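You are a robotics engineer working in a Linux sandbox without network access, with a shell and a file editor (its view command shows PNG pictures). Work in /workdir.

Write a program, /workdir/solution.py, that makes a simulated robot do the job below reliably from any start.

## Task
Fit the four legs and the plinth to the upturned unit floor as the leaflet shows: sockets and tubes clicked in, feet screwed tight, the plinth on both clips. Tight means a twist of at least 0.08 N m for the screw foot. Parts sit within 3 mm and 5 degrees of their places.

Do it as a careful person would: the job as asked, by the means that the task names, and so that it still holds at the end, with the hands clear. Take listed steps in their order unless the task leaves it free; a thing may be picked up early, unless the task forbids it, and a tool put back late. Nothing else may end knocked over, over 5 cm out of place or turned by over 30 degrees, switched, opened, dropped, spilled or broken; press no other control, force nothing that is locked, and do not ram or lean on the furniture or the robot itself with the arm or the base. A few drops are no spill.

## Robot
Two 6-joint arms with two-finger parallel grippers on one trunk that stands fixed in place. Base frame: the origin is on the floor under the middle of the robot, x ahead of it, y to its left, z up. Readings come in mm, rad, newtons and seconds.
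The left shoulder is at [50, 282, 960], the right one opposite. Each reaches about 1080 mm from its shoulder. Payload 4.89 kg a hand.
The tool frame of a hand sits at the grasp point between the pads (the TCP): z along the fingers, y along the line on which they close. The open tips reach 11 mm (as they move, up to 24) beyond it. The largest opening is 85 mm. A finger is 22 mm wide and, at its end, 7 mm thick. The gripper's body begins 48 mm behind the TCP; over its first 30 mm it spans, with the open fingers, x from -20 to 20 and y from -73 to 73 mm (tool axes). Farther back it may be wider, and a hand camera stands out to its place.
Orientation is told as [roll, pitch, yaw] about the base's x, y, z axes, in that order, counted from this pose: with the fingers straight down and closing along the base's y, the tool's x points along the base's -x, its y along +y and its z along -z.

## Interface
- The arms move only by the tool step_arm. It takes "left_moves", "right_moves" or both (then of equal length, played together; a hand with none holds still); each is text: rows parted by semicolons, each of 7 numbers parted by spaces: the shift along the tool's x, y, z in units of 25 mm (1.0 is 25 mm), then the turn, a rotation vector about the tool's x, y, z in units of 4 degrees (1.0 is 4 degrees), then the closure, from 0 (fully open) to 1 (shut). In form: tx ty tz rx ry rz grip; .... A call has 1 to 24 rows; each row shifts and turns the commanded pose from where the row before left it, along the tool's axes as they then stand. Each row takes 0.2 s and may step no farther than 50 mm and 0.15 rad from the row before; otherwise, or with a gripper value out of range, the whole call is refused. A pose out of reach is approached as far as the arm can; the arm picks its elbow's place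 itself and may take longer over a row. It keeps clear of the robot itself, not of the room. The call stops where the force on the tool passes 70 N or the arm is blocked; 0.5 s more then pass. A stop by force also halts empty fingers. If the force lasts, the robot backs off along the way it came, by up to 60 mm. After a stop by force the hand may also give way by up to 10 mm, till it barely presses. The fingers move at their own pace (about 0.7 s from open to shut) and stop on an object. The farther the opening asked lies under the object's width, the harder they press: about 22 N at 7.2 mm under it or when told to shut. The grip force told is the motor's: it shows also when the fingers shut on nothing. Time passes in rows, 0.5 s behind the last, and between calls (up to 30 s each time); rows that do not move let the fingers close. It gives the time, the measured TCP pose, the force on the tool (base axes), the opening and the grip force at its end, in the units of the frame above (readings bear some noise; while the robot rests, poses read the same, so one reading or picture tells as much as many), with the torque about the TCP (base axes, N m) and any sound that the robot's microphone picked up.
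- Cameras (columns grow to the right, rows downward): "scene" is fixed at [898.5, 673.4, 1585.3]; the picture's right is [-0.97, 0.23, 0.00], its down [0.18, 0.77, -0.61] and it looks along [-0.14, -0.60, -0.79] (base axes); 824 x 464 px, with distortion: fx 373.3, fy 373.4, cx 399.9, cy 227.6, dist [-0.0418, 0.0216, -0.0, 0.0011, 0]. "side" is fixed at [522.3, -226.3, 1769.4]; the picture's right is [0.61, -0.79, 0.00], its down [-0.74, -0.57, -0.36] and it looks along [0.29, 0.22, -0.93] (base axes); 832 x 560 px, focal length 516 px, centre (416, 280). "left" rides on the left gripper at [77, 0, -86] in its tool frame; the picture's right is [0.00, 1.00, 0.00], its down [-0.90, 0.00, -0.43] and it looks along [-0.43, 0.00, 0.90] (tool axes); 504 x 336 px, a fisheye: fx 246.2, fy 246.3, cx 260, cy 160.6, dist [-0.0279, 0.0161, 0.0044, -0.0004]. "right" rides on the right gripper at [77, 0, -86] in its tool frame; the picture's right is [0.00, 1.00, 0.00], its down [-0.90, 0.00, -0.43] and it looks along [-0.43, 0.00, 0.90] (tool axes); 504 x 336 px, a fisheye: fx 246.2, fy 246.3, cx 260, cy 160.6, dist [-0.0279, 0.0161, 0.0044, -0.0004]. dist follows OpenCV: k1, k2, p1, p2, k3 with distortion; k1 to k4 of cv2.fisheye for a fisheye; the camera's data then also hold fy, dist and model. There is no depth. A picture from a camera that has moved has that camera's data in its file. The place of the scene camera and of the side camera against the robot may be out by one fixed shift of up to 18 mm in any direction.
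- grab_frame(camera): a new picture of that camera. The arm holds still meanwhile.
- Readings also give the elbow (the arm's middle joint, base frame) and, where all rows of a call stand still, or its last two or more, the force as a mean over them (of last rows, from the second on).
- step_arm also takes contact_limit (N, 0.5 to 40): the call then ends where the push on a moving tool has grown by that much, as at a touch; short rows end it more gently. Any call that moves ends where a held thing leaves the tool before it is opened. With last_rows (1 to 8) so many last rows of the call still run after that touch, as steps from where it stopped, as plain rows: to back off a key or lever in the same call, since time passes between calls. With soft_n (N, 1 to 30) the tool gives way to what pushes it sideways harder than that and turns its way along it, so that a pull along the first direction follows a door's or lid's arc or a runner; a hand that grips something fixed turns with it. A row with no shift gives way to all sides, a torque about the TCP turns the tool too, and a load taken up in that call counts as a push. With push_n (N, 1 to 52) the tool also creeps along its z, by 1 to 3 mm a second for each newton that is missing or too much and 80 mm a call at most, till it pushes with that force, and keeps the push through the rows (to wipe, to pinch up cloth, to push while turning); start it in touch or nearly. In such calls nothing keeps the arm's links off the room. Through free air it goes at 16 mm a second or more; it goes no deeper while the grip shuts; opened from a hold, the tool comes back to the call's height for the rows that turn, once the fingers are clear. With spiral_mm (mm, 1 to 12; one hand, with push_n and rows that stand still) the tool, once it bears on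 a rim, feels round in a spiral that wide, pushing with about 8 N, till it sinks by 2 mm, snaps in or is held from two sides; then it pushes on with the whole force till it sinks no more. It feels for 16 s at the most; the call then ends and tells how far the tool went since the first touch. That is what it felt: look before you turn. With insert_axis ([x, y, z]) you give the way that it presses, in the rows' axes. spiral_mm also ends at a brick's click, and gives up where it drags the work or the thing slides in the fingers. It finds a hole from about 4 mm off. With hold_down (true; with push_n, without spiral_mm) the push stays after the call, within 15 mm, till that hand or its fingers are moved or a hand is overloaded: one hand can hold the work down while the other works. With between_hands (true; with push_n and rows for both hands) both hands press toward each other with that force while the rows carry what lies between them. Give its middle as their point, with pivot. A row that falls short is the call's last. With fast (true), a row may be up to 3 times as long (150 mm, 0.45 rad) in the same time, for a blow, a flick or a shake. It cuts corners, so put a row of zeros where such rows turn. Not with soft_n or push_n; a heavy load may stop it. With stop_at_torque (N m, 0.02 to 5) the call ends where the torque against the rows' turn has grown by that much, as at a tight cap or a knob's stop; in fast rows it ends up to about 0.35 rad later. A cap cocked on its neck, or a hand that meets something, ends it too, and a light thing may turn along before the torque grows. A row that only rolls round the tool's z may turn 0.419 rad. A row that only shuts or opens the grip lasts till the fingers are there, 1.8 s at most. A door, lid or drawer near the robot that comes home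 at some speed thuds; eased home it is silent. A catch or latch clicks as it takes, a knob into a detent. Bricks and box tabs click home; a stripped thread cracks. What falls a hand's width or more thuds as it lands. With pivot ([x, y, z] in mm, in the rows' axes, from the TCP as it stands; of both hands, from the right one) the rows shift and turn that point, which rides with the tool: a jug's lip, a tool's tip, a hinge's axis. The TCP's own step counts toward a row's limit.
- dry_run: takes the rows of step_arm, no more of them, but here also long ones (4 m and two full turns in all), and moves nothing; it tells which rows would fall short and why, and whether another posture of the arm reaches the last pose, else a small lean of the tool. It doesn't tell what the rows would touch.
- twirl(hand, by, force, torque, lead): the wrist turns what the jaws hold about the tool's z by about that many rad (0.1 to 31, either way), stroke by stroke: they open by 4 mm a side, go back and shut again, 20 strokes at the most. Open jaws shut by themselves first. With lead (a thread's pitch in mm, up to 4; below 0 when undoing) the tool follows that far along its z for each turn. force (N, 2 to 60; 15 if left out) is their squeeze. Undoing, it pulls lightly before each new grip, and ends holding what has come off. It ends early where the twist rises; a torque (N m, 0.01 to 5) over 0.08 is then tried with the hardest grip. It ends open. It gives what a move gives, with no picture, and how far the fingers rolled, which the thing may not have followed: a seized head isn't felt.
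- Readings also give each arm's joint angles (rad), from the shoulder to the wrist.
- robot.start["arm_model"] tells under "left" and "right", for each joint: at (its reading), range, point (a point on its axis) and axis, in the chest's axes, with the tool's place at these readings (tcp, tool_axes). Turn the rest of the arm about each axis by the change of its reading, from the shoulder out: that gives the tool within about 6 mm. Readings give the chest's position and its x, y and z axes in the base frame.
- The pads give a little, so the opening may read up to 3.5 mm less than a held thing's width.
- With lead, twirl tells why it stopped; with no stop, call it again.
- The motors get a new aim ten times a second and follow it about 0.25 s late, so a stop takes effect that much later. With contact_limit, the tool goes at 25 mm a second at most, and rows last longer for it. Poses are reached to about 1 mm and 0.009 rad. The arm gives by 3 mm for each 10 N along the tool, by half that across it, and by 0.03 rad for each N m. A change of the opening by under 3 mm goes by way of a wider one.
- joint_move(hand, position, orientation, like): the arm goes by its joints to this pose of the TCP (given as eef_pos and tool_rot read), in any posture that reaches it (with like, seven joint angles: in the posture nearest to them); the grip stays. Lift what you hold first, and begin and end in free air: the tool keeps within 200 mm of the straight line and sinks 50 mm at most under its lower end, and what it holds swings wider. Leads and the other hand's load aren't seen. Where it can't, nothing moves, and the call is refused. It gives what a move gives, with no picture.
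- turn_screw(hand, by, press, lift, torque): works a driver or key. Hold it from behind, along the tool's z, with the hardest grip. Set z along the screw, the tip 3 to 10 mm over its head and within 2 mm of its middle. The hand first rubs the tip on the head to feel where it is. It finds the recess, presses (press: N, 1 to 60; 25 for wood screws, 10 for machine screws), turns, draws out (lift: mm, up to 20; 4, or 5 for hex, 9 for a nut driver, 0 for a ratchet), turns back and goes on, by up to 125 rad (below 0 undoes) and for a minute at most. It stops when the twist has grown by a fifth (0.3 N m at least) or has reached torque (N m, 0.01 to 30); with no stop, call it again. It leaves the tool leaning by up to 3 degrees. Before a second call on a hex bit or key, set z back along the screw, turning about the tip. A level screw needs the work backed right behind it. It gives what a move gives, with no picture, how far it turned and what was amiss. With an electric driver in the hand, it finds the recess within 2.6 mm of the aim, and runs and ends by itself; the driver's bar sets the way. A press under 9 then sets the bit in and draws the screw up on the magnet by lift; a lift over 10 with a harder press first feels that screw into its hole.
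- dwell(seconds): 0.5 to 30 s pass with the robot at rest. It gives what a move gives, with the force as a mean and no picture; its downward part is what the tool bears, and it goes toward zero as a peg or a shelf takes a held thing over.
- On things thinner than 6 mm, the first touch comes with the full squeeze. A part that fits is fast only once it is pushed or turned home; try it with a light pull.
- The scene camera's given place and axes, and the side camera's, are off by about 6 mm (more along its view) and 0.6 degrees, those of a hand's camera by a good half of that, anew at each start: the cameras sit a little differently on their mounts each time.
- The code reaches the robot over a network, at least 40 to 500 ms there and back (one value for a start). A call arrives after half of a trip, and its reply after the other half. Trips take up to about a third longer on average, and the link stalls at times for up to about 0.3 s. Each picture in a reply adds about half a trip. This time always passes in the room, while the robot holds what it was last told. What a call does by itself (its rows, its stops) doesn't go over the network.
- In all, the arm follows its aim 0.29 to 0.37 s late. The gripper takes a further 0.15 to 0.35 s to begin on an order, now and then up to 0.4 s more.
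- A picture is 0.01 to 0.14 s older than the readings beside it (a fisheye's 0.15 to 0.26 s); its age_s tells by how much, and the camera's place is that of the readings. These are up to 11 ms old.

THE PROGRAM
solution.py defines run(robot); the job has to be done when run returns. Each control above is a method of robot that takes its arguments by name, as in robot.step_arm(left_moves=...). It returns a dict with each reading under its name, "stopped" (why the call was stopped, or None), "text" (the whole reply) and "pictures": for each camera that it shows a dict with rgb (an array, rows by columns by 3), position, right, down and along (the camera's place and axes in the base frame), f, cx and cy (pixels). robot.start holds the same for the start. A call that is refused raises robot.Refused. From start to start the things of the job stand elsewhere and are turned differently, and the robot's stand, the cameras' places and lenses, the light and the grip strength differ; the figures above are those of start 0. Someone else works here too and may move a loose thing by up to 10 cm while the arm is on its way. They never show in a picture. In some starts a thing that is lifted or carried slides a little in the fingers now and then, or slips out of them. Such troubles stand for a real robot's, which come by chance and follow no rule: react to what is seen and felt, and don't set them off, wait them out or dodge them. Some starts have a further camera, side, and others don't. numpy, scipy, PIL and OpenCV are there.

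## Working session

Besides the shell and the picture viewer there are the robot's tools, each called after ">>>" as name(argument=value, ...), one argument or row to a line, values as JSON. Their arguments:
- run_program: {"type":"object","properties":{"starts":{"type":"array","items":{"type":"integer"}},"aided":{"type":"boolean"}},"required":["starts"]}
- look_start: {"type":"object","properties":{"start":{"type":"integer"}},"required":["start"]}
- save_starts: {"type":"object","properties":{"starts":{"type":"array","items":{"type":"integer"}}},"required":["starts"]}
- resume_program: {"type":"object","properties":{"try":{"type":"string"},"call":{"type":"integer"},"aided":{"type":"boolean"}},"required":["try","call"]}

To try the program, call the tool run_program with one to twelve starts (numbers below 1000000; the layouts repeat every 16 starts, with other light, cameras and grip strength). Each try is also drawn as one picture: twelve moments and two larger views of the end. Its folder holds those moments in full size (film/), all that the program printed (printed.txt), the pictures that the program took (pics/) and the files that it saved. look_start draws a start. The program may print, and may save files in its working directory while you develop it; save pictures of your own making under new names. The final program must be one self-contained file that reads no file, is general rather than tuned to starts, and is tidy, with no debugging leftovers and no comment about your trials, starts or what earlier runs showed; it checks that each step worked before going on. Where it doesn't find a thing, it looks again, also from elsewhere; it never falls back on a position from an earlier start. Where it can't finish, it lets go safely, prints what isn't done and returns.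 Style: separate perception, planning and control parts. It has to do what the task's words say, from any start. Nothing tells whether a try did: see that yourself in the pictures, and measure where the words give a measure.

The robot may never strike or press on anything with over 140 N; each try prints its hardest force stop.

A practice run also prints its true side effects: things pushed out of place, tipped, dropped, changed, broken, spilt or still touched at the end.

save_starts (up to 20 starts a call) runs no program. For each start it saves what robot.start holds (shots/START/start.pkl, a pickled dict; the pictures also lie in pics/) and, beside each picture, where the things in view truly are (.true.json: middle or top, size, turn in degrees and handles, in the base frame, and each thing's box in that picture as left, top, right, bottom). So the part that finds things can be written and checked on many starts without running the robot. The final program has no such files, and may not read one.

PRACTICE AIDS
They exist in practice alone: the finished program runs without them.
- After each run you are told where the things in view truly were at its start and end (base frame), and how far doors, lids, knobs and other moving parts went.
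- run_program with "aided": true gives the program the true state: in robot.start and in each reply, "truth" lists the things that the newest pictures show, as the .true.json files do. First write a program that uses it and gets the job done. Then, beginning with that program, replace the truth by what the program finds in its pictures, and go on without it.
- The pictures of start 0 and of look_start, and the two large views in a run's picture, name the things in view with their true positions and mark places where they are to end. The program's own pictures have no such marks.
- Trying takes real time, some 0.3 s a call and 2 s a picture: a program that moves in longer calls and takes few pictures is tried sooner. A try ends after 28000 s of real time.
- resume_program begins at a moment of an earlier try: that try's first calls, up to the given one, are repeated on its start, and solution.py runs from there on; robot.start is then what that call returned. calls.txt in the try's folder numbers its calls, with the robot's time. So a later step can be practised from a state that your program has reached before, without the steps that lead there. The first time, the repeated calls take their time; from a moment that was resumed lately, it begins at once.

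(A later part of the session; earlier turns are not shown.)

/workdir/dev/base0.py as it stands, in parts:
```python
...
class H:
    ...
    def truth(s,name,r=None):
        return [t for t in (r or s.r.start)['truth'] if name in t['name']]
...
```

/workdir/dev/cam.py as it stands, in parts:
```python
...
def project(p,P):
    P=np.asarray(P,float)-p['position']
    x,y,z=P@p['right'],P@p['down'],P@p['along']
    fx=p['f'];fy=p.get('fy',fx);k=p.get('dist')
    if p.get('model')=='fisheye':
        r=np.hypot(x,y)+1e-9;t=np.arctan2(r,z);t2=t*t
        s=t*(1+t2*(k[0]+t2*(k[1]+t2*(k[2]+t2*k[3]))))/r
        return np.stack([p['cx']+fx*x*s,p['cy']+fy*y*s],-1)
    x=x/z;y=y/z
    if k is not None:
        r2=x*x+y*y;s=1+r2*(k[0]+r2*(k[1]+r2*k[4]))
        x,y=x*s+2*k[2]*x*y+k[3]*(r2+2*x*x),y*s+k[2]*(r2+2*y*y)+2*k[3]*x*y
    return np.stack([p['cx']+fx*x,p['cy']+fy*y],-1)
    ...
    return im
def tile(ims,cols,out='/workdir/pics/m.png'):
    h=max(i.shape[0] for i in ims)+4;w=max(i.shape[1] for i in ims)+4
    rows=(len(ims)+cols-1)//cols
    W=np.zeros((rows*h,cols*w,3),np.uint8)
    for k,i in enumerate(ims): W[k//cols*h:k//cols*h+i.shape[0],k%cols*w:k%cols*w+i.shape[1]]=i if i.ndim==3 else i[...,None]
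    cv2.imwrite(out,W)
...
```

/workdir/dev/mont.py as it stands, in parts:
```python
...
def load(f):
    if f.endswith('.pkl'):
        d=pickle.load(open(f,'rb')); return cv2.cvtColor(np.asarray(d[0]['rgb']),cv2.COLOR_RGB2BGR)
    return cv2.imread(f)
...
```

```bash
mkdir -p /workdir/dev/src; cd /workdir/dev/src; cat > 00_head.py <<'EOF'
"""Fit four legs and a plinth to an upturned unit floor with a two-armed robot.

The file has five parts: the things of the job, the arms, perception, planning and control.
Lengths are in mm, angles in rad, forces in N. A pose is a 4 x 4 matrix in the base frame.
"""
import itertools
from dataclasses import dataclass, field
from functools import cached_property

import cv2
import numpy as np
from scipy import ndimage
from scipy.spatial import cKDTree
from scipy.spatial.transform import Rotation

DEG = np.pi / 180
X, Y, Z = np.eye(3)


class Failure(Exception):
    """A step did not work out; the message says which."""


def frame(axes=np.eye(3), origin=(0, 0, 0)):
    """Pose, or stack of poses, from rotation matrices and positions."""
    axes, origin = np.asarray(axes, float), np.asarray(origin, float)
    pose = np.zeros(np.broadcast_shapes(axes.shape[:-2], origin.shape[:-1]) + (4, 4))
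    pose[..., :3, :3], pose[..., :3, 3], pose[..., 3, 3] = axes, origin, 1
    return pose


def shift(*offset):
    return frame(origin=np.stack(np.broadcast_arrays(*offset), -1))


def turn(axis, angle):
    vector = np.asarray(angle, float)[..., None] * axis
    return frame(Rotation.from_rotvec(vector.reshape(-1, 3)).as_matrix().reshape(vector.shape + (3,)))


def inverse(pose):
    return np.linalg.inv(pose)


def carry(pose, points):
    """Points (n x 3) of a frame, or of a stack of frames, told in the parent frame."""
    return points @ np.swapaxes(pose[..., :3, :3], -1, -2) + pose[..., None, :3, 3]


def unit(vectors):
    return vectors / (np.linalg.norm(vectors, axis=-1, keepdims=True) + 1e-12)


def wrap(angle):
    return (angle + np.pi) % (2 * np.pi) - np.pi


def heading(pose):
    """How far a level pose is turned about the vertical."""
    return np.arctan2(pose[..., 1, 0], pose[..., 0, 0])


def slant(pose):
    """Angle between a pose's z axis and the vertical."""
    return np.arccos(np.clip(pose[..., 2, 2], -1, 1))


def apart(first, second):
    return float(np.linalg.norm(first[:3, 3] - second[:3, 3]))


def rotation_between(first, second):
    """Rotation vector from one pose to another, in the axes of the first."""
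    return Rotation.from_matrix(first[:3, :3].T @ second[:3, :3]).as_rotvec()


def ramp(value, zero, one):
    return np.clip((value - zero) / (one - zero), 0, 1)


def lattice(*axes):
    return np.stack(np.meshgrid(*axes, indexing="ij"), -1)
EOF
cat > 10_things.py <<'EOF'


# ======================================================================================
# The things of the job
# ======================================================================================

@dataclass(frozen=True)
class Round:
    """A cylinder about the z axis, hollow if it has a bore."""
    low: float
    high: float
    radius: float
    bore: float = 0.0

    def distance(self, points):
        radial = np.hypot(points[..., 0], points[..., 1])
        side = np.maximum(radial - self.radius, self.bore - radial if self.bore else -np.inf)
        end = np.maximum(self.low - points[..., 2], points[..., 2] - self.high)
        return np.hypot(np.maximum(side, 0), np.maximum(end, 0)) + np.minimum(np.maximum(side, end), 0)

    def entry(self, eye, rays):
        """Where eye + t * ray first meets the solid; infinite for a miss."""
        ends = np.array([[self.low - eye[2]], [self.high - eye[2]]]) / (rays[:, 2] + 1e-9)
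        square = rays[:, 0] ** 2 + rays[:, 1] ** 2 + 1e-9
        middle = -(rays[:, :2] @ eye[:2]) / square
        miss = eye[:2] @ eye[:2] - middle ** 2 * square
        half = np.sqrt(np.maximum(self.radius ** 2 - miss, 0) / square)
        first, last = np.maximum(ends.min(0), middle - half), np.minimum(ends.max(0), middle + half)
        through = miss + square * ((ends - middle) ** 2).max(0) < self.bore ** 2
        return np.where((first < last) & (last > 0) & ~through, first, np.inf)

    def edges(self, eye, step):
        """Points and tangents of every line that can be part of the outline."""
        lines = [circle(radius, level, step) for radius in (self.radius, self.bore) if radius
                 for level in (self.low, self.high)]
        reach = np.hypot(eye[0], eye[1])
        if reach > self.radius:
            for side in (-1, 1):
                angle = np.arctan2(eye[1], eye[0]) + side * np.arccos(self.radius / reach)
                foot = self.radius * np.array([np.cos(angle), np.sin(angle), 0])
                lines.append(segment(foot + self.low * Z, foot + self.high * Z, step))
        return lines


@dataclass(frozen=True)
class Box:
    low: tuple
    high: tuple

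    def distance(self, points):
        beyond = np.maximum(self.low - points, points - self.high)
        return np.linalg.norm(np.maximum(beyond, 0), axis=-1) + np.minimum(beyond.max(-1), 0)

    def entry(self, eye, rays):
        ends = (np.array([self.low, self.high]) - eye)[:, None] / (rays + 1e-9)
        first, last = ends.min(0).max(-1), ends.max(0).min(-1)
        return np.where((first < last) & (last > 0), first, np.inf)

    def edges(self, eye, step):
        corners = np.array(list(itertools.product(*zip(self.low, self.high))), float)
        return [segment(a, b, step) for a, b in itertools.combinations(corners, 2) if np.sum(a != b) == 1]


def circle(radius, level, step):
    angle = np.linspace(0, 2 * np.pi, max(12, int(2 * np.pi * radius / step)), endpoint=False)
    cos, sin = np.cos(angle), np.sin(angle)
    return np.stack([radius * cos, radius * sin, level + 0 * cos], -1), np.stack([-sin, cos, 0 * cos], -1)


def segment(start, end, step):
    count = max(1, int(np.linalg.norm(end - start) / step))
    share = (np.arange(count)[:, None] + 0.5) / count
    return start + share * (end - start), np.tile(unit(end - start), (count, 1))


@dataclass(frozen=True)
class Shape:
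    """A kind of thing. Its z axis points up once it is fitted, and tone names its colour."""
    name: str
    tone: str
    solids: tuple
    holes: tuple = ()

    def distance(self, points):
        return np.min([solid.distance(points) for solid in self.solids], axis=0)

    def entry(self, eye, rays):
        return np.min([solid.entry(eye, rays) for solid in self.solids], axis=0)

    @cached_property
    def rim(self):
        """Points along all edges."""
        return np.vstack([points for solid in self.solids for points, _ in solid.edges(np.zeros(3), 5)])

    @cached_property
    def middle(self):
        return np.array([0, 0, (self.rim[:, 2].min() + self.rim[:, 2].max()) / 2])

    @cached_property
    def size(self):
        return float(np.linalg.norm(self.rim - self.middle, axis=1).max())


HOLE_RADIUS = 7.5
PANEL_THICKNESS = 20.0          # with the mat under it
LABEL_MIDDLE, LABEL_AREA = 81.0, 110 * 40.0
PLINTH_OUT = 117.5              # from the panel's middle to the plinth's, toward the label
POCKET_LEVEL = 36.0

SOCKET = Shape("socket", "dark", (Round(0, 12, 7), Round(12, 16, 29), Round(16, 42, 23)))
TUBE = Shape("tube", "dark", (Round(0, 104, 18.5), Round(104, 125, 15)))
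FOOT = Shape("foot", "dark", (Round(0, 36, 21), Round(36, 42, 28)))
CLIP = Shape("clip", "orange", (Round(0, 14, 23, 19), Box((-6, 22, 0), (6, 32, 7)),
                                Box((-11, 31, 0), (11, 37, 21)), Box((-7, 31, 21), (7, 37, 30))))
PANEL = Shape("panel", "white", (Box((-150, -135, -18), (150, 135, 0)),),
              holes=((-95, 72), (95, 72), (-95, -72), (95, -72)))
PLINTH = Shape("plinth", "green", (Box((-150, -8, 0), (150, 8, 140)),))
HOLDER = Shape("holder", "white", (Box((-75, -75, -18), (75, 75, 0)),),
               holes=((-45, 45), (45, 45), (-45, -45), (45, -45)))

STOCK = {SOCKET: 4, TUBE: 4, CLIP: 2, FOOT: 4}
SEAT_LEVEL = {SOCKET: -12.0, TUBE: 5.0, CLIP: 30.0, FOOT: 109.0}     # over the panel's top
FRONT_LEGS = (0, 1)             # the holes on the label's side


@dataclass(eq=False)
class Thing:
    shape: Shape
    pose: np.ndarray
    views: list = field(default_factory=list)       # pictures that show it where it now is

    @property
    def middle(self):
        return carry(self.pose, self.shape.middle[None])[0]

    @property
    def top(self):
        return carry(self.pose, self.shape.rim)[:, 2].max()

    def distance(self, points):
        return self.shape.distance((points - self.pose[:3, 3]) @ self.pose[:3, :3])

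    def entry(self, eye, rays):
        return self.shape.entry((eye - self.pose[:3, 3]) @ self.pose[:3, :3], rays @ self.pose[:3, :3])


class World:
    """What is known of the bench: the panel, what is fitted to it and what lies around."""

    def __init__(self, panel):
        self.panel = panel
        self.first_place = panel.pose.copy()
        self.table = panel.pose[2, 3] - PANEL_THICKNESS
        self.loose = []             # parts still to be fitted
        self.fitted = {}            # (shape, leg) -> pose in the panel's frame
        self.plinth = None
        self.holder = None
        self.clutter = np.zeros((0, 3))

    def seat(self, shape, leg):
        """Where a part belongs, in the panel's frame."""
        return shift(*PANEL.holes[leg], SEAT_LEVEL[shape])

    def mounted(self):
        return [Thing(shape, self.panel.pose @ pose) for (shape, _), pose in self.fitted.items()]

    def things(self, without=()):
        everything = [self.panel, self.holder, self.plinth] + self.loose + self.mounted()
        return [thing for thing in everything if thing is not None and thing not in without]
EOF
cat > 20_arm.py <<'EOF'


# ======================================================================================
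# The arms
# ======================================================================================

FULL_OPENING = 85.0
TOOL_DOWN = frame(np.diag([-1.0, 1.0, -1.0]))
CAMERA_ON_TOOL = frame(np.array([[0, -0.903, -0.4296], [1, 0, 0], [0, -0.4296, 0.903]]), (77, 0, -86))


def tool_pose(position, yaw=0.0, lean=0.0):
    """Fingers down, leaned about their closing line by lean and turned about the vertical by yaw."""
    return frame(origin=position) @ turn(Z, yaw) @ turn(Y, -np.asarray(lean)) @ TOOL_DOWN


def finger_tip(opening):
    """How far the finger tips reach beyond the TCP."""
    return np.sqrt(57.0 ** 2 - (opening / 2 - 6) ** 2) - 33


def hand_spheres(opening, closes_to=None):
    """The gripper as rows of (x, y, z, radius) in the tool frame, with the tips' way as it closes."""
    half, tip = opening / 2, finger_tip(opening)
    longest = finger_tip(opening if closes_to is None else closes_to)
    elbow = 54 + 11 * opening / FULL_OPENING
    finger = [(x, half + 3.5, z, 3.5) for x in (-8.3, 0, 8.3) for z in (longest - 2.8, tip - 11, tip - 21, tip - 31)]
    finger += [(x, y, z, 10) for x in (-8, 8) for y, z in
               ((half + 11, tip - 44), (half + 21, tip - 53), ((half + 21 + elbow) / 2, -55), (elbow, -70),
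                (elbow, -85), (0, -58), (18, -58), (36, -58))]
    finger += [(0, 30, -82, 22), (82, 8, -102, 21)]
    body = [(0, 0, -82, 22), (52, 0, -115, 18), (-42, 0, -102, 20), (0, 0, -125, 42), (0, 0, -160, 42),
            (0, 0, -200, 42)]
    return np.array(finger + [(x, -y, z, radius) for x, y, z, radius in finger if y] + body, float)


class Arm:
    """Kinematics of one arm.

    A posture is (azimuth, out, up, pitch, splay, roll): the direction of the arm's plane, the
    place of the first wrist joint in that plane, and the three wrist angles.
    """
    UPPER, FORE, OFFSET, WRIST, TOOL = 425.0, 392.0, 134.0, 100.0, 242.0
    REACH, ROLL = 814.0, 3.0

    def __init__(self, name, start):
        self.name, self.side = name, 1 if name == "left" else -1
        joint = np.array(start["arm_model"][name]["point"][0])
        self.base = start["chest position"] + joint @ np.array(start["chest axes"])

    def posture(self, pose):
        along = pose[..., :3, 2]
        wrist = pose[..., :3, 3] - self.TOOL * along - self.base
        radius = np.maximum(np.hypot(wrist[..., 0], wrist[..., 1]), self.OFFSET + 1)
        azimuth = np.arctan2(wrist[..., 1], wrist[..., 0]) + self.side * np.arcsin(self.OFFSET / radius)
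        ahead = along[..., 0] * np.cos(azimuth) + along[..., 1] * np.sin(azimuth)
        aside = along[..., 1] * np.cos(azimuth) - along[..., 0] * np.sin(azimuth)
        pitch, splay = np.arctan2(ahead, -along[..., 2]), np.arcsin(np.clip(aside, -1, 1))
        rest = inverse(self._wrist_axes(azimuth, pitch, splay)) @ pose
        out = np.sqrt(radius ** 2 - self.OFFSET ** 2) - self.WRIST * np.cos(pitch)
        up = wrist[..., 2] - self.WRIST * np.sin(pitch)
        return np.stack([azimuth, out, up, pitch, splay, heading(rest)], -1)

    @staticmethod
    def _wrist_axes(azimuth, pitch, splay):
        return turn(Z, azimuth) @ turn(Y, -pitch) @ turn(X, splay) @ TOOL_DOWN

    def pose(self, posture):
        azimuth, out, up, pitch, splay, roll = np.moveaxis(posture, -1, 0)
        wrist = shift(out + self.WRIST * np.cos(pitch), -self.side * self.OFFSET, up + self.WRIST * np.sin(pitch))
        centre = self.base + (turn(Z, azimuth) @ wrist)[..., :3, 3]
        return frame(origin=centre) @ self._wrist_axes(azimuth, pitch, splay) @ turn(Z, roll) @ shift(0, 0, self.TOOL)

    def slack(self, pose):
        """Reach to spare at these poses; below zero where the arm cannot take them."""
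        _, out, up, pitch, splay, roll = np.moveaxis(self.posture(pose), -1, 0)
        allowed = (abs(roll) < self.ROLL) & (abs(splay) < 62 * DEG) & (pitch > -55 * DEG) & (pitch < 75 * DEG)
        return np.where(allowed & (out > 150), self.REACH - np.hypot(out, up), -1000.0)

    def pulled_in(self, pose, slack=4.0):
        """The same pose, drawn toward the shoulder as far as it takes to reach it."""
        posture = self.posture(pose)
        longest = np.sqrt(np.maximum((self.REACH - slack) ** 2 - posture[..., 2] ** 2, 0))
        posture[..., 1] = np.minimum(posture[..., 1], longest)
        return self.pose(posture)

    def spheres(self, poses, hand):
        """Centres (n x m x 3) and radii (m) of spheres round the hand, the wrist and the forearm."""
        azimuth, out, up, pitch, _, _ = self.posture(poses).T
        span = np.minimum(np.hypot(out, up), self.UPPER + self.FORE - 0.1)
        rise = np.arctan2(up, out) + np.arccos((self.UPPER ** 2 + span ** 2 - self.FORE ** 2) / (2 * self.UPPER * span))
        joint = np.stack([out, 0 * out, up], -1)
        elbow = self.UPPER * np.stack([np.cos(rise), 0 * rise, np.sin(rise)], -1)
        inward, link = -self.side * Y, np.stack([np.cos(pitch), 0 * pitch, np.sin(pitch)], -1)
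        centres = [joint + share * (elbow - joint) for share in np.arange(0, 0.9, 0.1)]
        centres += [joint + across * inward for across in (-15, 45, 90)]
        centres += [joint + self.OFFSET * inward + reach * link for reach in (-20, 15, 55, 100)]
        links = self.base + np.stack(centres, 1) @ np.swapaxes(turn(Z, azimuth)[:, :3, :3], 1, 2)
        radii = np.concatenate([hand[:, 3], np.full(len(centres), 47.0)])
        return np.concatenate([carry(poses, hand[:, :3]), links], 1), radii
EOF
cat > 30_see.py <<'EOF'


# ======================================================================================
# Perception
# ======================================================================================

class Camera:
    """What is learnt about a hand camera: how it really sits on its mount and what white looks like."""

    def __init__(self):
        self.correction = np.eye(4)
        self.white = np.full(3, 200.0)


class View:
    """One picture from a hand camera."""
    WIDEST = 62 * DEG

    def __init__(self, picture, camera, opening):
        self.camera, self.rgb = camera, np.asarray(picture["rgb"])
        axes = np.column_stack([picture[name] for name in ("right", "down", "along")])
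        self.nominal = frame(Rotation.from_matrix(axes).as_matrix(), picture["position"])
        self.focal = np.array([picture["f"], picture.get("fy", picture["f"])])
        self.centre = np.array([picture["cx"], picture["cy"]])
        self.lens = np.append(np.asarray(picture["dist"])[::-1], 1.0)
        self.free = self._clear_of_hand(opening)
        self.tones = {}

    @property
    def pose(self):
        return self.nominal @ self.camera.correction

    @property
    def eye(self):
        return self.pose[:3, 3]

    def _pixels(self, local):
        across = np.hypot(local[..., 0], local[..., 1]) + 1e-9
        angle = np.minimum(np.arctan2(across, local[..., 2]), 1.4)
        return self.centre + self.focal * local[..., :2] * (angle * np.polyval(self.lens, angle ** 2) / across)[..., None]

    def project(self, points):
        pose = self.pose
        return self._pixels((points - pose[:3, 3]) @ pose[:3, :3])

    def rays(self, pixels):
        flat = (pixels - self.centre) / self.focal
        bent = angle = np.linalg.norm(flat, axis=-1, keepdims=True)
        for _ in range(6):
            angle = bent / np.polyval(self.lens, angle ** 2)
        return np.concatenate([unit(flat) * np.sin(angle), np.cos(angle)], -1) @ self.pose[:3, :3].T

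    def on_level(self, pixels, level):
        rays = self.rays(pixels)
        return self.eye + rays * ((level - self.eye[2]) / np.minimum(rays[..., 2:], -1e-3))

    def _clear_of_hand(self, opening):
        free = np.zeros(self.rgb.shape[:2], np.uint8)
        cv2.circle(free, tuple(self.centre.astype(int)), int(self.focal[0] * self.WIDEST), 1, -1)
        free[:2], free[-2:], free[:, :2], free[:, -2:] = 0, 0, 0, 0
        half, tip = opening / 2, finger_tip(opening)
        blocks = [Box((-22, -48, -80), (22, 48, -46))]
        for side in (-1, 1):
            for depth, inner, outer, back, front in ((14, -2, 11, tip - 40, tip + 4), (22, -2, 36, -60, tip - 30),
                                                     (22, -half, 34, -80, tip - 52)):
                blocks.append(Box((-depth, side * (half + inner), back), (depth, side * (half + outer), front)))
        for block in blocks:
            points = np.vstack([points for points, _ in block.edges(None, 4)])
            pixels = self._pixels(carry(inverse(CAMERA_ON_TOOL), points))
            cv2.fillConvexPoly(free, cv2.convexHull(np.round(pixels).astype(np.int32)), 0)
        return free.astype(np.float32)

    def tone(self, name):
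        """A map that is high where the picture has the named colour."""
        if name not in self.tones:
            colours = cv2.GaussianBlur(self.rgb.astype(np.float32), (0, 0), 0.6) / self.camera.white
            self.tones[name] = TONES[name](*np.moveaxis(colours, -1, 0)).astype(np.float32)
        return self.tones[name]

    def read(self, image, pixels):
        """Values of a map at pixels; NaN where the hand or the picture's border is."""
        flat = pixels.reshape(-1, 2).astype(np.float32)
        grid = np.pad(flat, ((0, -len(flat) % 512), (0, 0))).reshape(-1, 512, 2)
        if not len(grid):
            return np.zeros(pixels.shape[:-1])
        values = cv2.remap(np.where(self.free > 0, image, np.float32("nan")), grid, None, cv2.INTER_LINEAR,
                           borderMode=cv2.BORDER_CONSTANT, borderValue=float("nan"))
        return values.ravel()[:len(flat)].reshape(pixels.shape[:-1])

    def sample(self, name, points):
        return self.read(self.tone(name), self.project(points))


TONES = {
    "white": lambda r, g, b: (g + b) / 2,
    "shade": lambda r, g, b: -r,
    "black": lambda r, g, b: ramp(r, 0.46, 0.32),
    "dark": lambda r, g, b: np.maximum(ramp(r, 0.30, 0.20), ramp(r, 0.72, 0.62) * ramp(abs(r - b), 0.13, 0.07)),
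    "orange": lambda r, g, b: ramp((r - g) / (r + g + 0.1), 0.20, 0.32),
    "green": lambda r, g, b: ramp((g - np.maximum(r, b)) / (g + 0.1), 0.0, 0.12),
    "yellow": lambda r, g, b: 1.0 * ((g > 2.6 * b) & (g > 0.66 * r) & (g > 0.3)),
    "wood": lambda r, g, b: ramp((r - b) / (r + b + 0.1), 0.08, 0.16),
}


# ---- fitting a known shape to the edges in pictures

def outline(thing, eye, step):
    """Points on a thing's outline as seen from eye, and the outward direction at each."""
    shape, local = thing.shape, carry(inverse(thing.pose), eye[None])[0]
    lines = [line for solid in shape.solids for line in solid.edges(local, step)]
    points, tangents = (np.vstack(column) for column in zip(*lines))
    normals = unit(np.cross(points - local, tangents))
    ahead, behind = (np.isfinite(shape.entry(local, points + side * normals - local)) for side in (0.2, -0.2))
    points, normals = points[ahead != behind], np.where(ahead[:, None], -normals, normals)[ahead != behind]
    for hole in shape.holes:
        ring, tangents = circle(HOLE_RADIUS, 0, step / 4)
        inward = unit(np.cross(ring + (*hole, 0) - local, tangents))
        inward *= -np.sign(np.sum(inward * ring, -1, keepdims=True))
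        points, normals = np.vstack([points, ring + (*hole, 0)]), np.vstack([normals, inward])
    return carry(thing.pose, points), normals @ thing.pose[:3, :3].T


@dataclass
class Edges:
    """Outline points, and how far outward of each (in pixels; NaN if nowhere) the picture has the edge."""
    points: np.ndarray
    normals: np.ndarray
    scale: np.ndarray
    offset: np.ndarray


def find_edges(view, thing, others, span, tone):
    """Searches span mm to either side of the thing's outline for a fall in tone."""
    eye = view.eye
    distance = np.linalg.norm(thing.middle - eye)
    points, normals = outline(thing, eye, max(distance / 110, thing.shape.size / 22))
    outside = points + 2.5 * normals - eye
    clear = np.ones(len(points), bool)
    for other in others:
        bearing = np.linalg.norm(unit(other.middle - eye) - unit(thing.middle - eye))
        if bearing < 1.3 * (thing.shape.size / distance + other.shape.size / np.linalg.norm(other.middle - eye)):
            blends = other.shape.tone == thing.shape.tone != "white"
            clear &= other.entry(eye, outside) >= (np.inf if blends else 0.995)
    points, normals = points[clear], normals[clear]
    pixels = view.project(points)
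    across = view.project(points + normals) - pixels
    along = unit(view.project(points + np.cross(normals, unit(points - eye))) - pixels)
    across -= along * np.sum(across * along, -1, keepdims=True)
    scale = np.linalg.norm(across, axis=-1)
    widest = max(2.0, span * view.focal[0] / distance)
    steps = np.arange(-np.ceil(widest) - 1, np.ceil(widest) + 1.1, 0.5)
    profile = view.read(view.tone(tone), pixels[:, None] + steps[:, None] * unit(across)[:, None])
    fall, steps = profile[:, :-2] - profile[:, 2:], steps[1:-1]
    seen = np.isfinite(fall[:, abs(steps) <= 2]).all(1)
    fall = np.nan_to_num(fall[seen])
    peaks = (fall[:, 1:-1] >= fall[:, :-2]) & (fall[:, 1:-1] > fall[:, 2:]) & (fall[:, 1:-1] > 0.03)
    merit = peaks * np.sqrt(abs(fall[:, 1:-1])) * np.exp(-(steps[1:-1] / widest) ** 2)
    best, rows = merit.argmax(1) + 1, np.arange(len(fall))
    before, at, after = fall[rows, best - 1], fall[rows, best], fall[rows, best + 1]
    offset = steps[best] + 0.25 * (after - before) / np.maximum(2 * at - before - after, 1e-6)
    return Edges(points[seen], normals[seen], scale[seen], np.where(peaks.any(1), offset, np.nan))


def motion_slopes(edges, pivot):
    """Pixels that each edge moves per mm and per rad of a motion in the pivot frame's axes."""
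    normals = edges.normals @ pivot[:3, :3]
    arms = (edges.points - pivot[:3, 3]) @ pivot[:3, :3]
    return edges.scale[:, None] * np.hstack([normals, np.cross(arms, normals)])


def motion(twist):
    return frame(Rotation.from_rotvec(twist[3:]).as_matrix(), twist[:3])


def solve_edges(slopes, offsets, spread, so_far):
    """Robust least squares for a step, held near the first guess by the spread of each unknown."""
    found = np.isfinite(offsets)
    slopes, offsets = slopes[found] * spread, offsets[found]
    step, prior = np.zeros(len(spread)), so_far / np.maximum(spread, 1e-9)
    for _ in range(6 if len(offsets) else 0):
        errors = offsets - slopes @ step
        weights = 1 / (1 + (errors / max(0.3, 1.5 * np.median(abs(errors)))) ** 2) ** 2
        step = np.linalg.solve(slopes.T * weights @ slopes + np.eye(len(spread)), slopes.T * weights @ offsets - prior)
    return step * spread


def edge_tone(shape, span):
    return "shade" if shape.tone == "dark" and span < 5 else shape.tone


def fit(things, views, others, spread, spans=(10, 6, 3, 2), axes=np.eye(4)):
    """Moves things as one body onto their edges in the views; spread says how freely along and about axes.

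    Returns the motion and the share of the outline in view that then lies on an edge.
    """
    pivot, spread = frame(axes[:3, :3], things[0].middle), np.array(spread, float)
    twist, moved, agreement = np.zeros(6), np.eye(4), 0.0
    for span in spans:
        placed = [Thing(thing.shape, moved @ thing.pose) for thing in things]
        edges = [find_edges(view, thing, others + [t for t in placed if t is not thing], span,
                            edge_tone(thing.shape, span)) for view in views for thing in placed]
        slopes = np.vstack([motion_slopes(each, pivot) for each in edges])
        offsets = np.concatenate([each.offset for each in edges])
        step = solve_edges(slopes, offsets, spread, twist)
        twist += step
        moved = pivot @ motion(twist) @ inverse(pivot)
        allowed = np.concatenate([np.maximum(0.8, 0.9 * each.scale) for each in edges])
        agreement = np.sum(abs(offsets - slopes @ step) < allowed) / max(len(offsets), 25)
    return moved, agreement


# ---- the panel and the cameras' own errors

def yellow_patches(view):
    """Convex outlines of the yellow patches that lie wholly in view."""
    inner = cv2.erode(view.free, np.ones((5, 5)))
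    contours, _ = cv2.findContours((view.tone("yellow") * view.free).astype(np.uint8), cv2.RETR_EXTERNAL,
                                   cv2.CHAIN_APPROX_NONE)
    return [cv2.convexHull(c)[:, 0].astype(float) for c in contours
            if cv2.contourArea(c) > 120 and inner[c[:, 0, 1], c[:, 0, 0]].all()]


def nearest_point(eyes, rays):
    across = np.eye(3) - rays[:, :, None] * rays[:, None]
    return np.linalg.lstsq(across.sum(0), np.einsum("nij,nj->i", across, eyes), rcond=None)[0]


def find_panel(views):
    """The panel, roughly, from its yellow label; None if no two views agree on one."""
    patches = [(view, hull) for view in views for hull in yellow_patches(view)]
    eyes = np.array([view.eye for view, _ in patches])
    rays = np.array([view.rays(np.array(cv2.minAreaRect(hull.astype(np.float32))[0])) for view, hull in patches])
    best, most = None, 1
    for pair in map(list, itertools.combinations(range(len(patches)), 2)):
        if rays[pair[0]] @ rays[pair[1]] > np.cos(12 * DEG):
            continue
        point = nearest_point(eyes[pair], rays[pair])
        boxes = {}
        for index in np.flatnonzero(np.linalg.norm(np.cross(point - eyes, rays), axis=1) < 14):
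            view, hull = patches[index]
            box = cv2.minAreaRect(view.on_level(hull, point[2])[:, :2].astype(np.float32))
            if 0.7 < box[1][0] * box[1][1] / LABEL_AREA < 1.3 and 2 < max(box[1]) / min(box[1]) < 3.6:
                boxes[index] = (box[2] + 90 * (box[1][1] > box[1][0])) * DEG
        if len(boxes) > most:
            best, most = boxes, len(boxes)
    if best is None:
        return None
    label = nearest_point(eyes[list(best)], rays[list(best)])
    yaw = np.angle(np.exp(2j * np.array(list(best.values()))).sum()) / 2
    poses = frame(origin=label) @ turn(Z, [yaw, yaw + np.pi]) @ shift(0, -LABEL_MIDDLE, 0)
    face = carry(poses, lattice(np.linspace(-120, 120, 7), np.linspace(-110, 10, 5), [0]).reshape(-1, 3))
    tones = np.array([view.sample("white", face) for view in views])
    unevenness = [np.nanmean(abs(tones[:, side] - np.nanpercentile(tones[:, side], 80))) for side in (0, 1)]
    return Thing(PANEL, poses[np.argmin(unevenness)])


def balance_white(views, panel):
    face = carry(panel.pose, lattice(np.linspace(-60, 60, 5), np.linspace(-100, 20, 5), [0]).reshape(-1, 3))
    for camera in {view.camera for view in views}:
        own = [view for view in views if view.camera is camera]
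        camera.white = np.array([np.nanmedian([view.read(view.rgb[..., channel], view.project(face)) for view in own])
                                 for channel in range(3)])
        for view in own:
            view.tones.clear()


def calibrate(views, panel):
    """Fits the panel's place and both cameras' mounts to the panel's edges; returns the share that agrees."""
    cameras = list({view.camera: None for view in views})
    spread = np.concatenate([[30, 30, 30, 0, 0, 0.2]] + [[3, 3, 3, 0.006, 0.006, 0.006]] * len(cameras))
    twist, first = np.zeros(len(spread)), panel.pose
    for camera in cameras:
        camera.correction = np.eye(4)
    for span in (20, 14, 10, 6, 4, 3, 3):
        slopes, offsets = [], []
        for view in views:
            edges = find_edges(view, panel, [], span, "white")
            block = np.zeros((len(edges.offset), 1 + len(cameras), 6))
            block[:, 0] = motion_slopes(edges, panel.pose)
            block[:, 1 + cameras.index(view.camera)] = -motion_slopes(edges, view.pose)
            slopes.append(block.reshape(-1, len(spread)))
            offsets.append(edges.offset)
        slopes, offsets = np.vstack(slopes), np.concatenate(offsets)
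        twist += solve_edges(slopes, offsets, spread, twist)
        panel.pose = first @ motion(twist[:6])
        for camera, error in zip(cameras, twist[6:].reshape(-1, 6)):
            camera.correction = motion(error)
    return np.mean(abs(offsets) < 0.8)
EOF
cd /workdir; cat > dev/lib.py <<'EOF'
import glob,pickle,sys,time,warnings
warnings.simplefilter('ignore')
exec(compile(''.join(open(f).read() for f in sorted(glob.glob('/workdir/dev/src/*.py'))),'src','exec'))
open('/tmp/src.py','w').write(''.join(open(f).read() for f in sorted(glob.glob('/workdir/dev/src/*.py'))))
np.set_printoptions(precision=1,suppress=True,linewidth=170)
def old_survey(d):
    cams={'L':Camera(),'R':Camera()}
    views=[View(pickle.load(open(f'{d}/{h}{k}.pkl','rb'))[0],cams[h],85) for k in range(9) for h in 'LR']
    T=pickle.load(open(f'{d}/truth.pkl','rb')); return views,T
def draw(view,things,scale=2,crop=None,tone=None,others=(),span=3):
    im=view.rgb[...,::-1] if tone is None else np.repeat((np.clip(view.tone(tone),0,1)*255).astype(np.uint8)[...,None],3,2)
    im=(255*(im/255.)**.75).astype(np.uint8); im[view.free==0]=im[view.free==0]//2+np.array([60,0,0],np.uint8)
    im=cv2.resize(im,None,fx=scale,fy=scale,interpolation=cv2.INTER_CUBIC)
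    for t in things:
        e=find_edges(view,t,[o for o in list(things)+list(others) if o is not t],span,edge_tone(t.shape,span))
        for u,o in zip(view.project(e.points),e.offset):
            cv2.circle(im,tuple(np.round((u+.5)*scale-.5).astype(int)),1,(0,255,0) if abs(o)<.8 else (0,0,255),-1)
    if crop is not None: im=im[max(0,int(crop[1]*scale)):int(crop[3]*scale),max(0,int(crop[0]*scale)):int(crop[2]*scale)]
    return im
def tile(ims,cols,out='/workdir/pics/m.png'):
    h=max(i.shape[0] for i in ims)+4;w=max(i.shape[1] for i in ims)+4
    W=np.zeros(((len(ims)+cols-1)//cols*h,cols*w,3),np.uint8)
    for k,i in enumerate(ims): W[k//cols*h:k//cols*h+i.shape[0],k%cols*w:k%cols*w+i.shape[1]]=i if i.ndim==3 else i[...,None]
    cv2.imwrite(out,W)
EOF
cat > dev/t1.py <<'EOF'
exec(open('/workdir/dev/lib.py').read())
for d in ['007_start0','007_start2','007_start9','007_start14','008_start5']:
    views,T=old_survey('runs/'+d); t0=time.time()
    p=find_panel(views[:10]); print(d,p.pose[:3,3],heading(p.pose)/DEG,[(t['centre'],t['yaw']) for t in T if t and 'panel' in t['name']][0])
    balance_white(views,p); a=calibrate(views,p)
    print('  ',p.pose[:3,3],round(heading(p.pose)/DEG,2),round(a,2),[np.r_[v.camera.correction[:3,3],rotation_between(np.eye(4),v.camera.correction)*1000] for v in views[:2]],round(time.time()-t0,1))
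    if d=='007_start0': tile([draw(views[2],[p],1.5),draw(views[15],[p],1.5)],2)
EOF
python dev/t1.py
```

```text
Traceback (most recent call last):
  File "/workdir/dev/t1.py", line 4, in <module>
    p=find_panel(views[:10]); print(d,p.pose[:3,3],heading(p.pose)/DEG,[(t['centre'],t['yaw']) for t in T if t and 'panel' in t['name']][0])
                                      ^^^^^^
AttributeError: 'NoneType' object has no attribute 'pose'
```

View /workdir/pics/m.png

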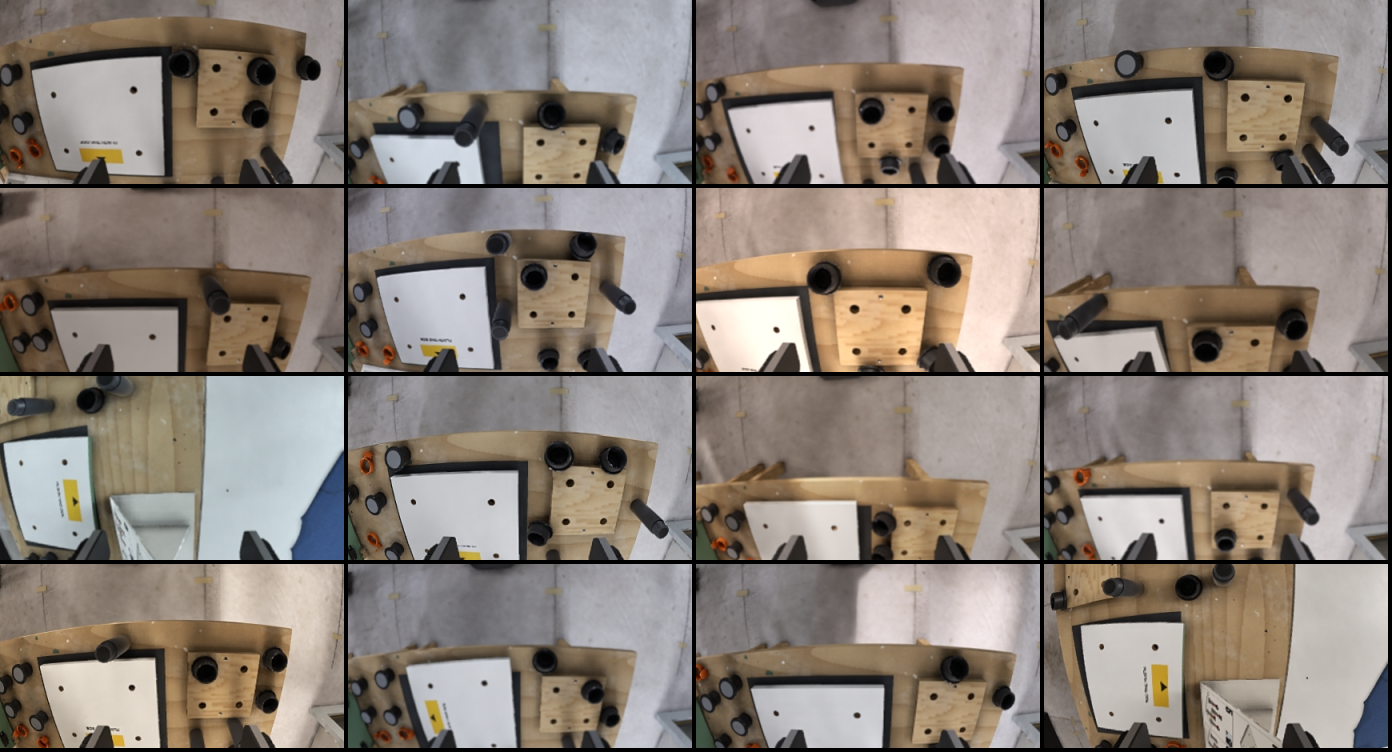

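```bash
cd /workdir; cat > dev/t0.py <<'EOF'
exec(open('/workdir/dev/lib.py').read())
views,T=old_survey('runs/007_start0')
for v in views:
    print([(np.round(h.mean(0)).tolist(),np.round(cv2.minAreaRect(v.on_level(h,740)[:,:2].astype(np.float32))[1]).tolist()) for h in yellow_patches(v)],end=' | ')
v=views[4]; u=v.project(np.array([[915.,110,740]]))[0].astype(int); print(v.rgb[u[1],u[0]])
tile([draw(views[2],[],1),draw(views[4],[],1,tone='yellow')],2)
EOF
python dev/t0.py
```

```text
[] | [] | [] | [] | [([179.0, 88.0], [100.0, 31.0])] | [([406.0, 92.0], [96.0, 30.0])] | [([219.0, 237.0], [94.0, 27.0])] | [] | [] | [] | [([311.0, 130.0], [101.0, 32.0])] | [([176.0, 150.0], [99.0, 30.0])] | [([272.0, 81.0], [101.0, 32.0])] | [([255.0, 75.0], [101.0, 32.0])] | [([287.0, 137.0], [98.0, 26.0])] | [] | [([217.0, 132.0], [98.0, 30.0])] | [([309.0, 137.0], [99.0, 30.0])] | [167 138  38]
```

View /workdir/pics/m.png

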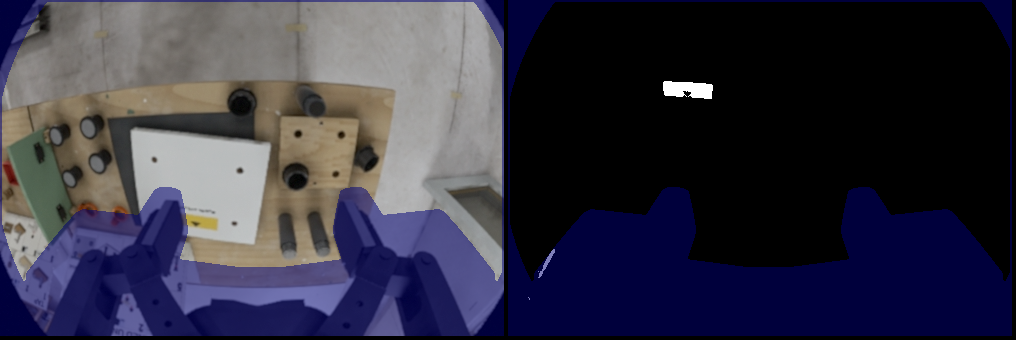

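```bash
cd /workdir; python - <<'EOF'
import re
f='dev/src/30_see.py'; s=open(f).read()
a=s.index("        blocks = [Box((-22"); b=s.index("        for block in blocks:")
s=s[:a]+'''        blocks = [Box((-21, -46, -85), (21, 46, -54))]
        for side in (-1, 1):
            for depth, inner, outer, back, front in ((13, half - 2, half + 9, tip - 40, tip + 2),
                                                     (15, half - 2, half + 17, tip - 52, tip - 34),
                                                     (15, half + 5, half + 32, -62, tip - 46),
                                                     (20, 0.6 * half, half + 10, -62, tip - 52),
                                                     (20, 0.4 * half, 76, -85, -58)):
                blocks.append(Box((-depth, side * inner, back), (depth, side * outer, front)))
'''+s[b:]
s=s.replace('''cv2.findContours((view.tone("yellow") * view.free).astype(np.uint8), cv2.RETR_EXTERNAL,
                                   cv2.CHAIN_APPROX_NONE)''','''cv2.findContours(yellow.astype(np.uint8), cv2.RETR_EXTERNAL, cv2.CHAIN_APPROX_NONE)''')
s=s.replace('''    inner = cv2.erode(view.free, np.ones((5, 5)))
''','''    inner = cv2.erode(view.free, np.ones((3, 3)))
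    yellow = cv2.dilate(view.tone("yellow") * view.free, np.ones((3, 3)))
''').replace("0.7 < box[1][0] * box[1][1] / LABEL_AREA < 1.3 and 2 < max(box[1]) / min(box[1]) < 3.6","0.6 < box[1][0] * box[1][1] / LABEL_AREA < 1.3 and 2 < max(box[1]) / min(box[1]) < 4")
open(f,'w').write(s)
EOF
cat > dev/t0.py <<'EOF'
exec(open('/workdir/dev/lib.py').read())
views,T=old_survey('runs/007_start0')
def show(v):
    im=cv2.resize((255*(v.rgb[...,::-1]/255.)**.6).astype(np.uint8),None,fx=1.4,fy=1.4)
    c,_=cv2.findContours(cv2.resize(v.free,None,fx=1.4,fy=1.4).round().astype(np.uint8),cv2.RETR_LIST,cv2.CHAIN_APPROX_NONE); cv2.drawContours(im,c,-1,(0,255,0),1); return im[100:]
ims=[show(views[4])]
for f,h in (('008_start1/sock_lean','left'),('008_start1/tube_v','left'),('009_start1/clip_v','right')):
    p,r=pickle.load(open(f'runs/{f}.pkl','rb')); ims.append(show(View(p,Camera(),r[h+'_width'])))
tile(ims,2)
EOF
python dev/t0.py; cp pics/m.png pics/a.png; python dev/t1.py
```

```text
007_start0 [836.6  84.2 732.2] -97.20490477102882 ([835.0, 85.0, 731.0], -97.0)
   [833.5  84.3 743.3] -97.45 0.74 [array([ -0.5,  -0.4, -11.8,  -1.6,   3.7,  -4.5]), array([ 1.1, -0.4, -5. , -6.9, -1.6,  3.1])] 0.3
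007_start2 [823.6  20.8 739.6] -89.71750007091059 ([823.0, 24.0, 731.0], -90.0)
   [822.6  24.2 740.1] -89.78 0.84 [array([ 1.4, -0.9, -1.2,  4.9,  6.4, -0.9]), array([-0.5,  0. ,  2.6, -2.8, -0.5, -0.1])] 0.3
007_start9 [641.  -73.2 742.9] -4.1879768371582 ([645.0, -73.0, 731.0], -5.0)
   [644.3 -74.5 740.1] -4.54 0.85 [array([ 1. ,  4.3,  2. ,  3.8,  2.2, -1.2]), array([ 0.6, -2.3, -2.4, -7.6, -8.4,  0.8])] 0.2
007_start14 [723.3  13.2 741.7] -177.6391172409058 ([725.0, 17.0, 731.0], -178.0)
   [724.7  17.2 739.9] -177.53 0.84 [array([ 3.2, -3.7, -2.4, -0. ,  4.6, -0.6]), array([ 0.9, -0.5,  2.2, -3. ,  3.4, -2.1])] 0.3
008_start5 [923.6   2.6 733. ] 89.94485473632812 ([760.0, 0.0, 731.0], -90.0)
   [923.1  -1.7 741.6] 88.69 0.22 [array([ 1.6,  1.8, -1.3,  0.4, -0.5, -5.2]), array([ 0.4,  2. , -1.4, -2.8,  6.2, -4.5])] 0.2
```

View /workdir/pics/a.png

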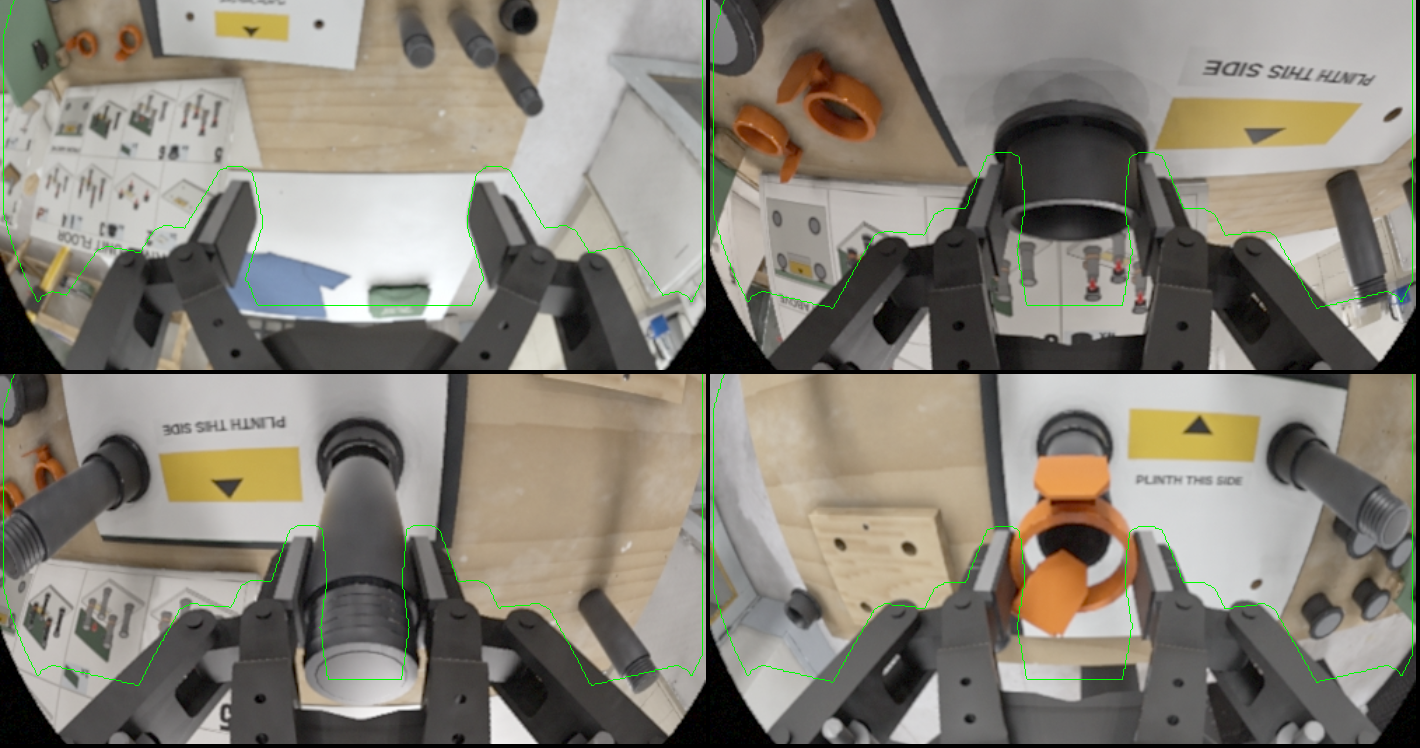

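```bash
cd /workdir; python - <<'EOF'
f='dev/src/30_see.py'; s=open(f).read()
s=s.replace('''    for hole in shape.holes:
        ring''','''    if shape.holes:
        points, normals = points[points[:, 2] == 0], normals[points[:, 2] == 0]
    for hole in shape.holes:
        ring''')
a=s.index("    poses = frame(origin=label)"); b=s.index("def balance_white")
s=s[:a]+'''    poses = frame(origin=label) @ turn(Z, [yaw, yaw + np.pi]) @ shift(0, -LABEL_MIDDLE, 0)
    fits = [fit([Thing(PANEL, pose)], views, [], (30, 30, 30, 0, 0, 0.2), (20, 14, 10, 6, 4)) for pose in poses]
    side = int(fits[1][1] > fits[0][1])
    return Thing(PANEL, fits[side][0] @ poses[side])


'''+s[b:]
s=s.replace("(20, 0.4 * half, 76, -85, -58)):","(20, 0.4 * half, 76, -85, -58),\n                                                     (20, half - 4, half + 24, -62, tip - 44)):")
s=s.replace("for span in (20, 14, 10, 6, 4, 3, 3):","for span in (12, 10, 6, 4, 3, 3, 3):")
open(f,'w').write(s)
EOF
python dev/t1.py
```

```text
007_start0 [833.   84.9 735.6] -97.58162084187526 ([835.0, 85.0, 731.0], -97.0)
   [833.6  84.5 742.4] -97.41 0.74 [array([ 0.9, -0.2, -9.7, -1. ,  1. , -5.8]), array([ 0.6, -0.5, -4. , -6.1, -0.6,  3.2])] 0.4
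007_start2 [819.7  22.3 744.3] -90.08727742890267 ([823.0, 24.0, 731.0], -90.0)
   [822.6  24.1 739.4] -89.75 0.85 [array([ 1.7, -1. , -0.4,  5.5,  5.9, -1.3]), array([-0.8, -0. ,  3.5, -2.3,  0.2, -1.2])] 0.4
007_start9 [641.2 -73.4 742.5] -4.536484004365584 ([645.0, -73.0, 731.0], -5.0)
   [644.4 -74.3 739.9] -4.53 0.87 [array([ 1.2,  4. ,  2.4,  3.4,  1.8, -1.3]), array([-0. , -2.3, -2.4, -7.2, -7.9,  1.2])] 0.4
007_start14 [723.3  12.9 742.4] -177.7604866093276 ([725.0, 17.0, 731.0], -178.0)
   [724.6  17.2 739.7] -177.53 0.87 [array([ 3. , -3.9, -2. , -0.3,  4.3,  0. ]), array([ 0.9, -0.6,  2.2, -2.9,  3.6, -2.8])] 0.4
008_start5 [760.5  -2.2 737. ] -90.05021667446374 ([760.0, 0.0, 731.0], -90.0)
   [760.    0.6 739.6] -90.03 0.6 [array([-0.9,  1.7,  0.9,  2.4,  2.3, -3.7]), array([-0.5,  0.4,  2.8, -4.1,  9.4, -4.7])] 0.4
```

```bash
cd /workdir; cat > dev/t1.py <<'EOF'
exec(open('/workdir/dev/lib.py').read())
for d in ['007_start0','007_start2']:
    views,T=old_survey('runs/'+d); t0=time.time()
    p=find_panel(views[:10]); balance_white(views,p); a=calibrate(views,p)
    for k,v in enumerate(views):
        e=find_edges(v,p,[],3,'white'); m,a=fit([p],[v],[],(10,10,10,0,0,.1))
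        print('LR'[k%2],k//2,len(e.offset),np.round([np.nanmedian(e.offset),np.nanmedian(abs(e.offset))],2).round(2).tolist(),(m@p.pose-p.pose)[:3,3],round(a,2),end=' |' if k%2==0 else '\n')
    if d=='007_start0': tile([draw(views[10],[p],2,(130,0,420,230)),draw(views[13],[p],2,(110,0,400,230))],2)
EOF
python dev/t1.py
```

```text
L 0 87 [0.04, 0.21] [ 0.7  0.1 -0.9] 0.95 |R 0 40 [0.11, 0.15] [-1.  -0.1  1.3] 0.97
L 1 132 [0.29, 0.33] [1.  0.2 0.7] 0.9 |R 1 95 [0.33, 0.33] [ 0.4  1.8 -1. ] 0.83
L 2 160 [0.32, 0.81] [3.1 0.1 0.4] 0.85 |R 2 148 [0.13, 0.28] [ 0.5  0.5 -0.7] 0.8
L 3 137 [0.12, 0.19] [-0.4  0.3  0.3] 0.91 |R 3 73 [0.05, 0.29] [-1.1 -5.1  1.8] 0.99
L 4 70 [0.03, 0.66] [-3.1 -0.1 -0.4] 0.91 |R 4 21 [0.41, 0.48] [-0.6 -0.5 -1. ] 0.8
L 5 202 [0.22, 1.1] [ 1.7 -2.7  0.2] 0.91 |R 5 162 [0.34, 0.38] [-0.   2.  -0.5] 0.84
L 6 202 [0.11, 0.17] [ 0.1  0.1 -0. ] 0.89 |R 6 200 [0.31, 0.31] [ 0.1 -0.   0.8] 0.81
L 7 141 [0.61, 0.63] [ 0.9 -0.9  1.2] 0.84 |R 7 141 [0.13, 0.32] [ 0.5  0.9 -1. ] 0.82
L 8 202 [0.12, 0.29] [ 0.2 -0.4 -0.3] 0.88 |R 8 202 [0.3, 0.32] [-0.5 -0.2  0.2] 0.84
L 0 61 [0.3, 0.3] [ 2.2  0.4 -0.6] 0.88 |R 0 71 [0.24, 0.27] [-0.7 -0.3  0.7] 0.89
L 1 122 [0.28, 0.31] [ 2.6 -1.3 -2.4] 0.81 |R 1 124 [0.27, 0.3] [-0.8 -0.3  0.7] 0.8
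L 2 119 [0.42, 0.47] [0.1 2.6 2. ] 0.87 |R 2 120 [0.18, 0.29] [ 0.3 -0.8  0.6] 0.77
L 3 104 [0.16, 0.16] [-0.3  1.9  1.3] 0.95 |R 3 93 [0.25, 0.29] [-0.2 -4.3  1.8] 0.94
L 4 58 [-0.08, 0.32] [ 0.1 -0.4 -1.4] 0.95 |R 4 36 [0.22, 0.34] [ 1.8 -0.  -2.1] 0.97
L 5 202 [0.15, 0.23] [0.1 0.2 0.3] 0.89 |R 5 197 [0.18, 0.27] [-0.  -0.4  0.1] 0.79
L 6 199 [0.14, 0.24] [ 0.   0.3 -0.1] 0.85 |R 6 200 [0.14, 0.26] [-0.2 -0.3  0.1] 0.8
L 7 141 [0.14, 0.24] [-0.5  0.9  0.5] 0.86 |R 7 141 [0.29, 0.31] [-1.1 -2.   1.8] 0.83
L 8 202 [0.16, 0.23] [-0.   0.1  0.5] 0.92 |R 8 202 [0.24, 0.27] [-0.1 -0.2  0.2] 0.85
```

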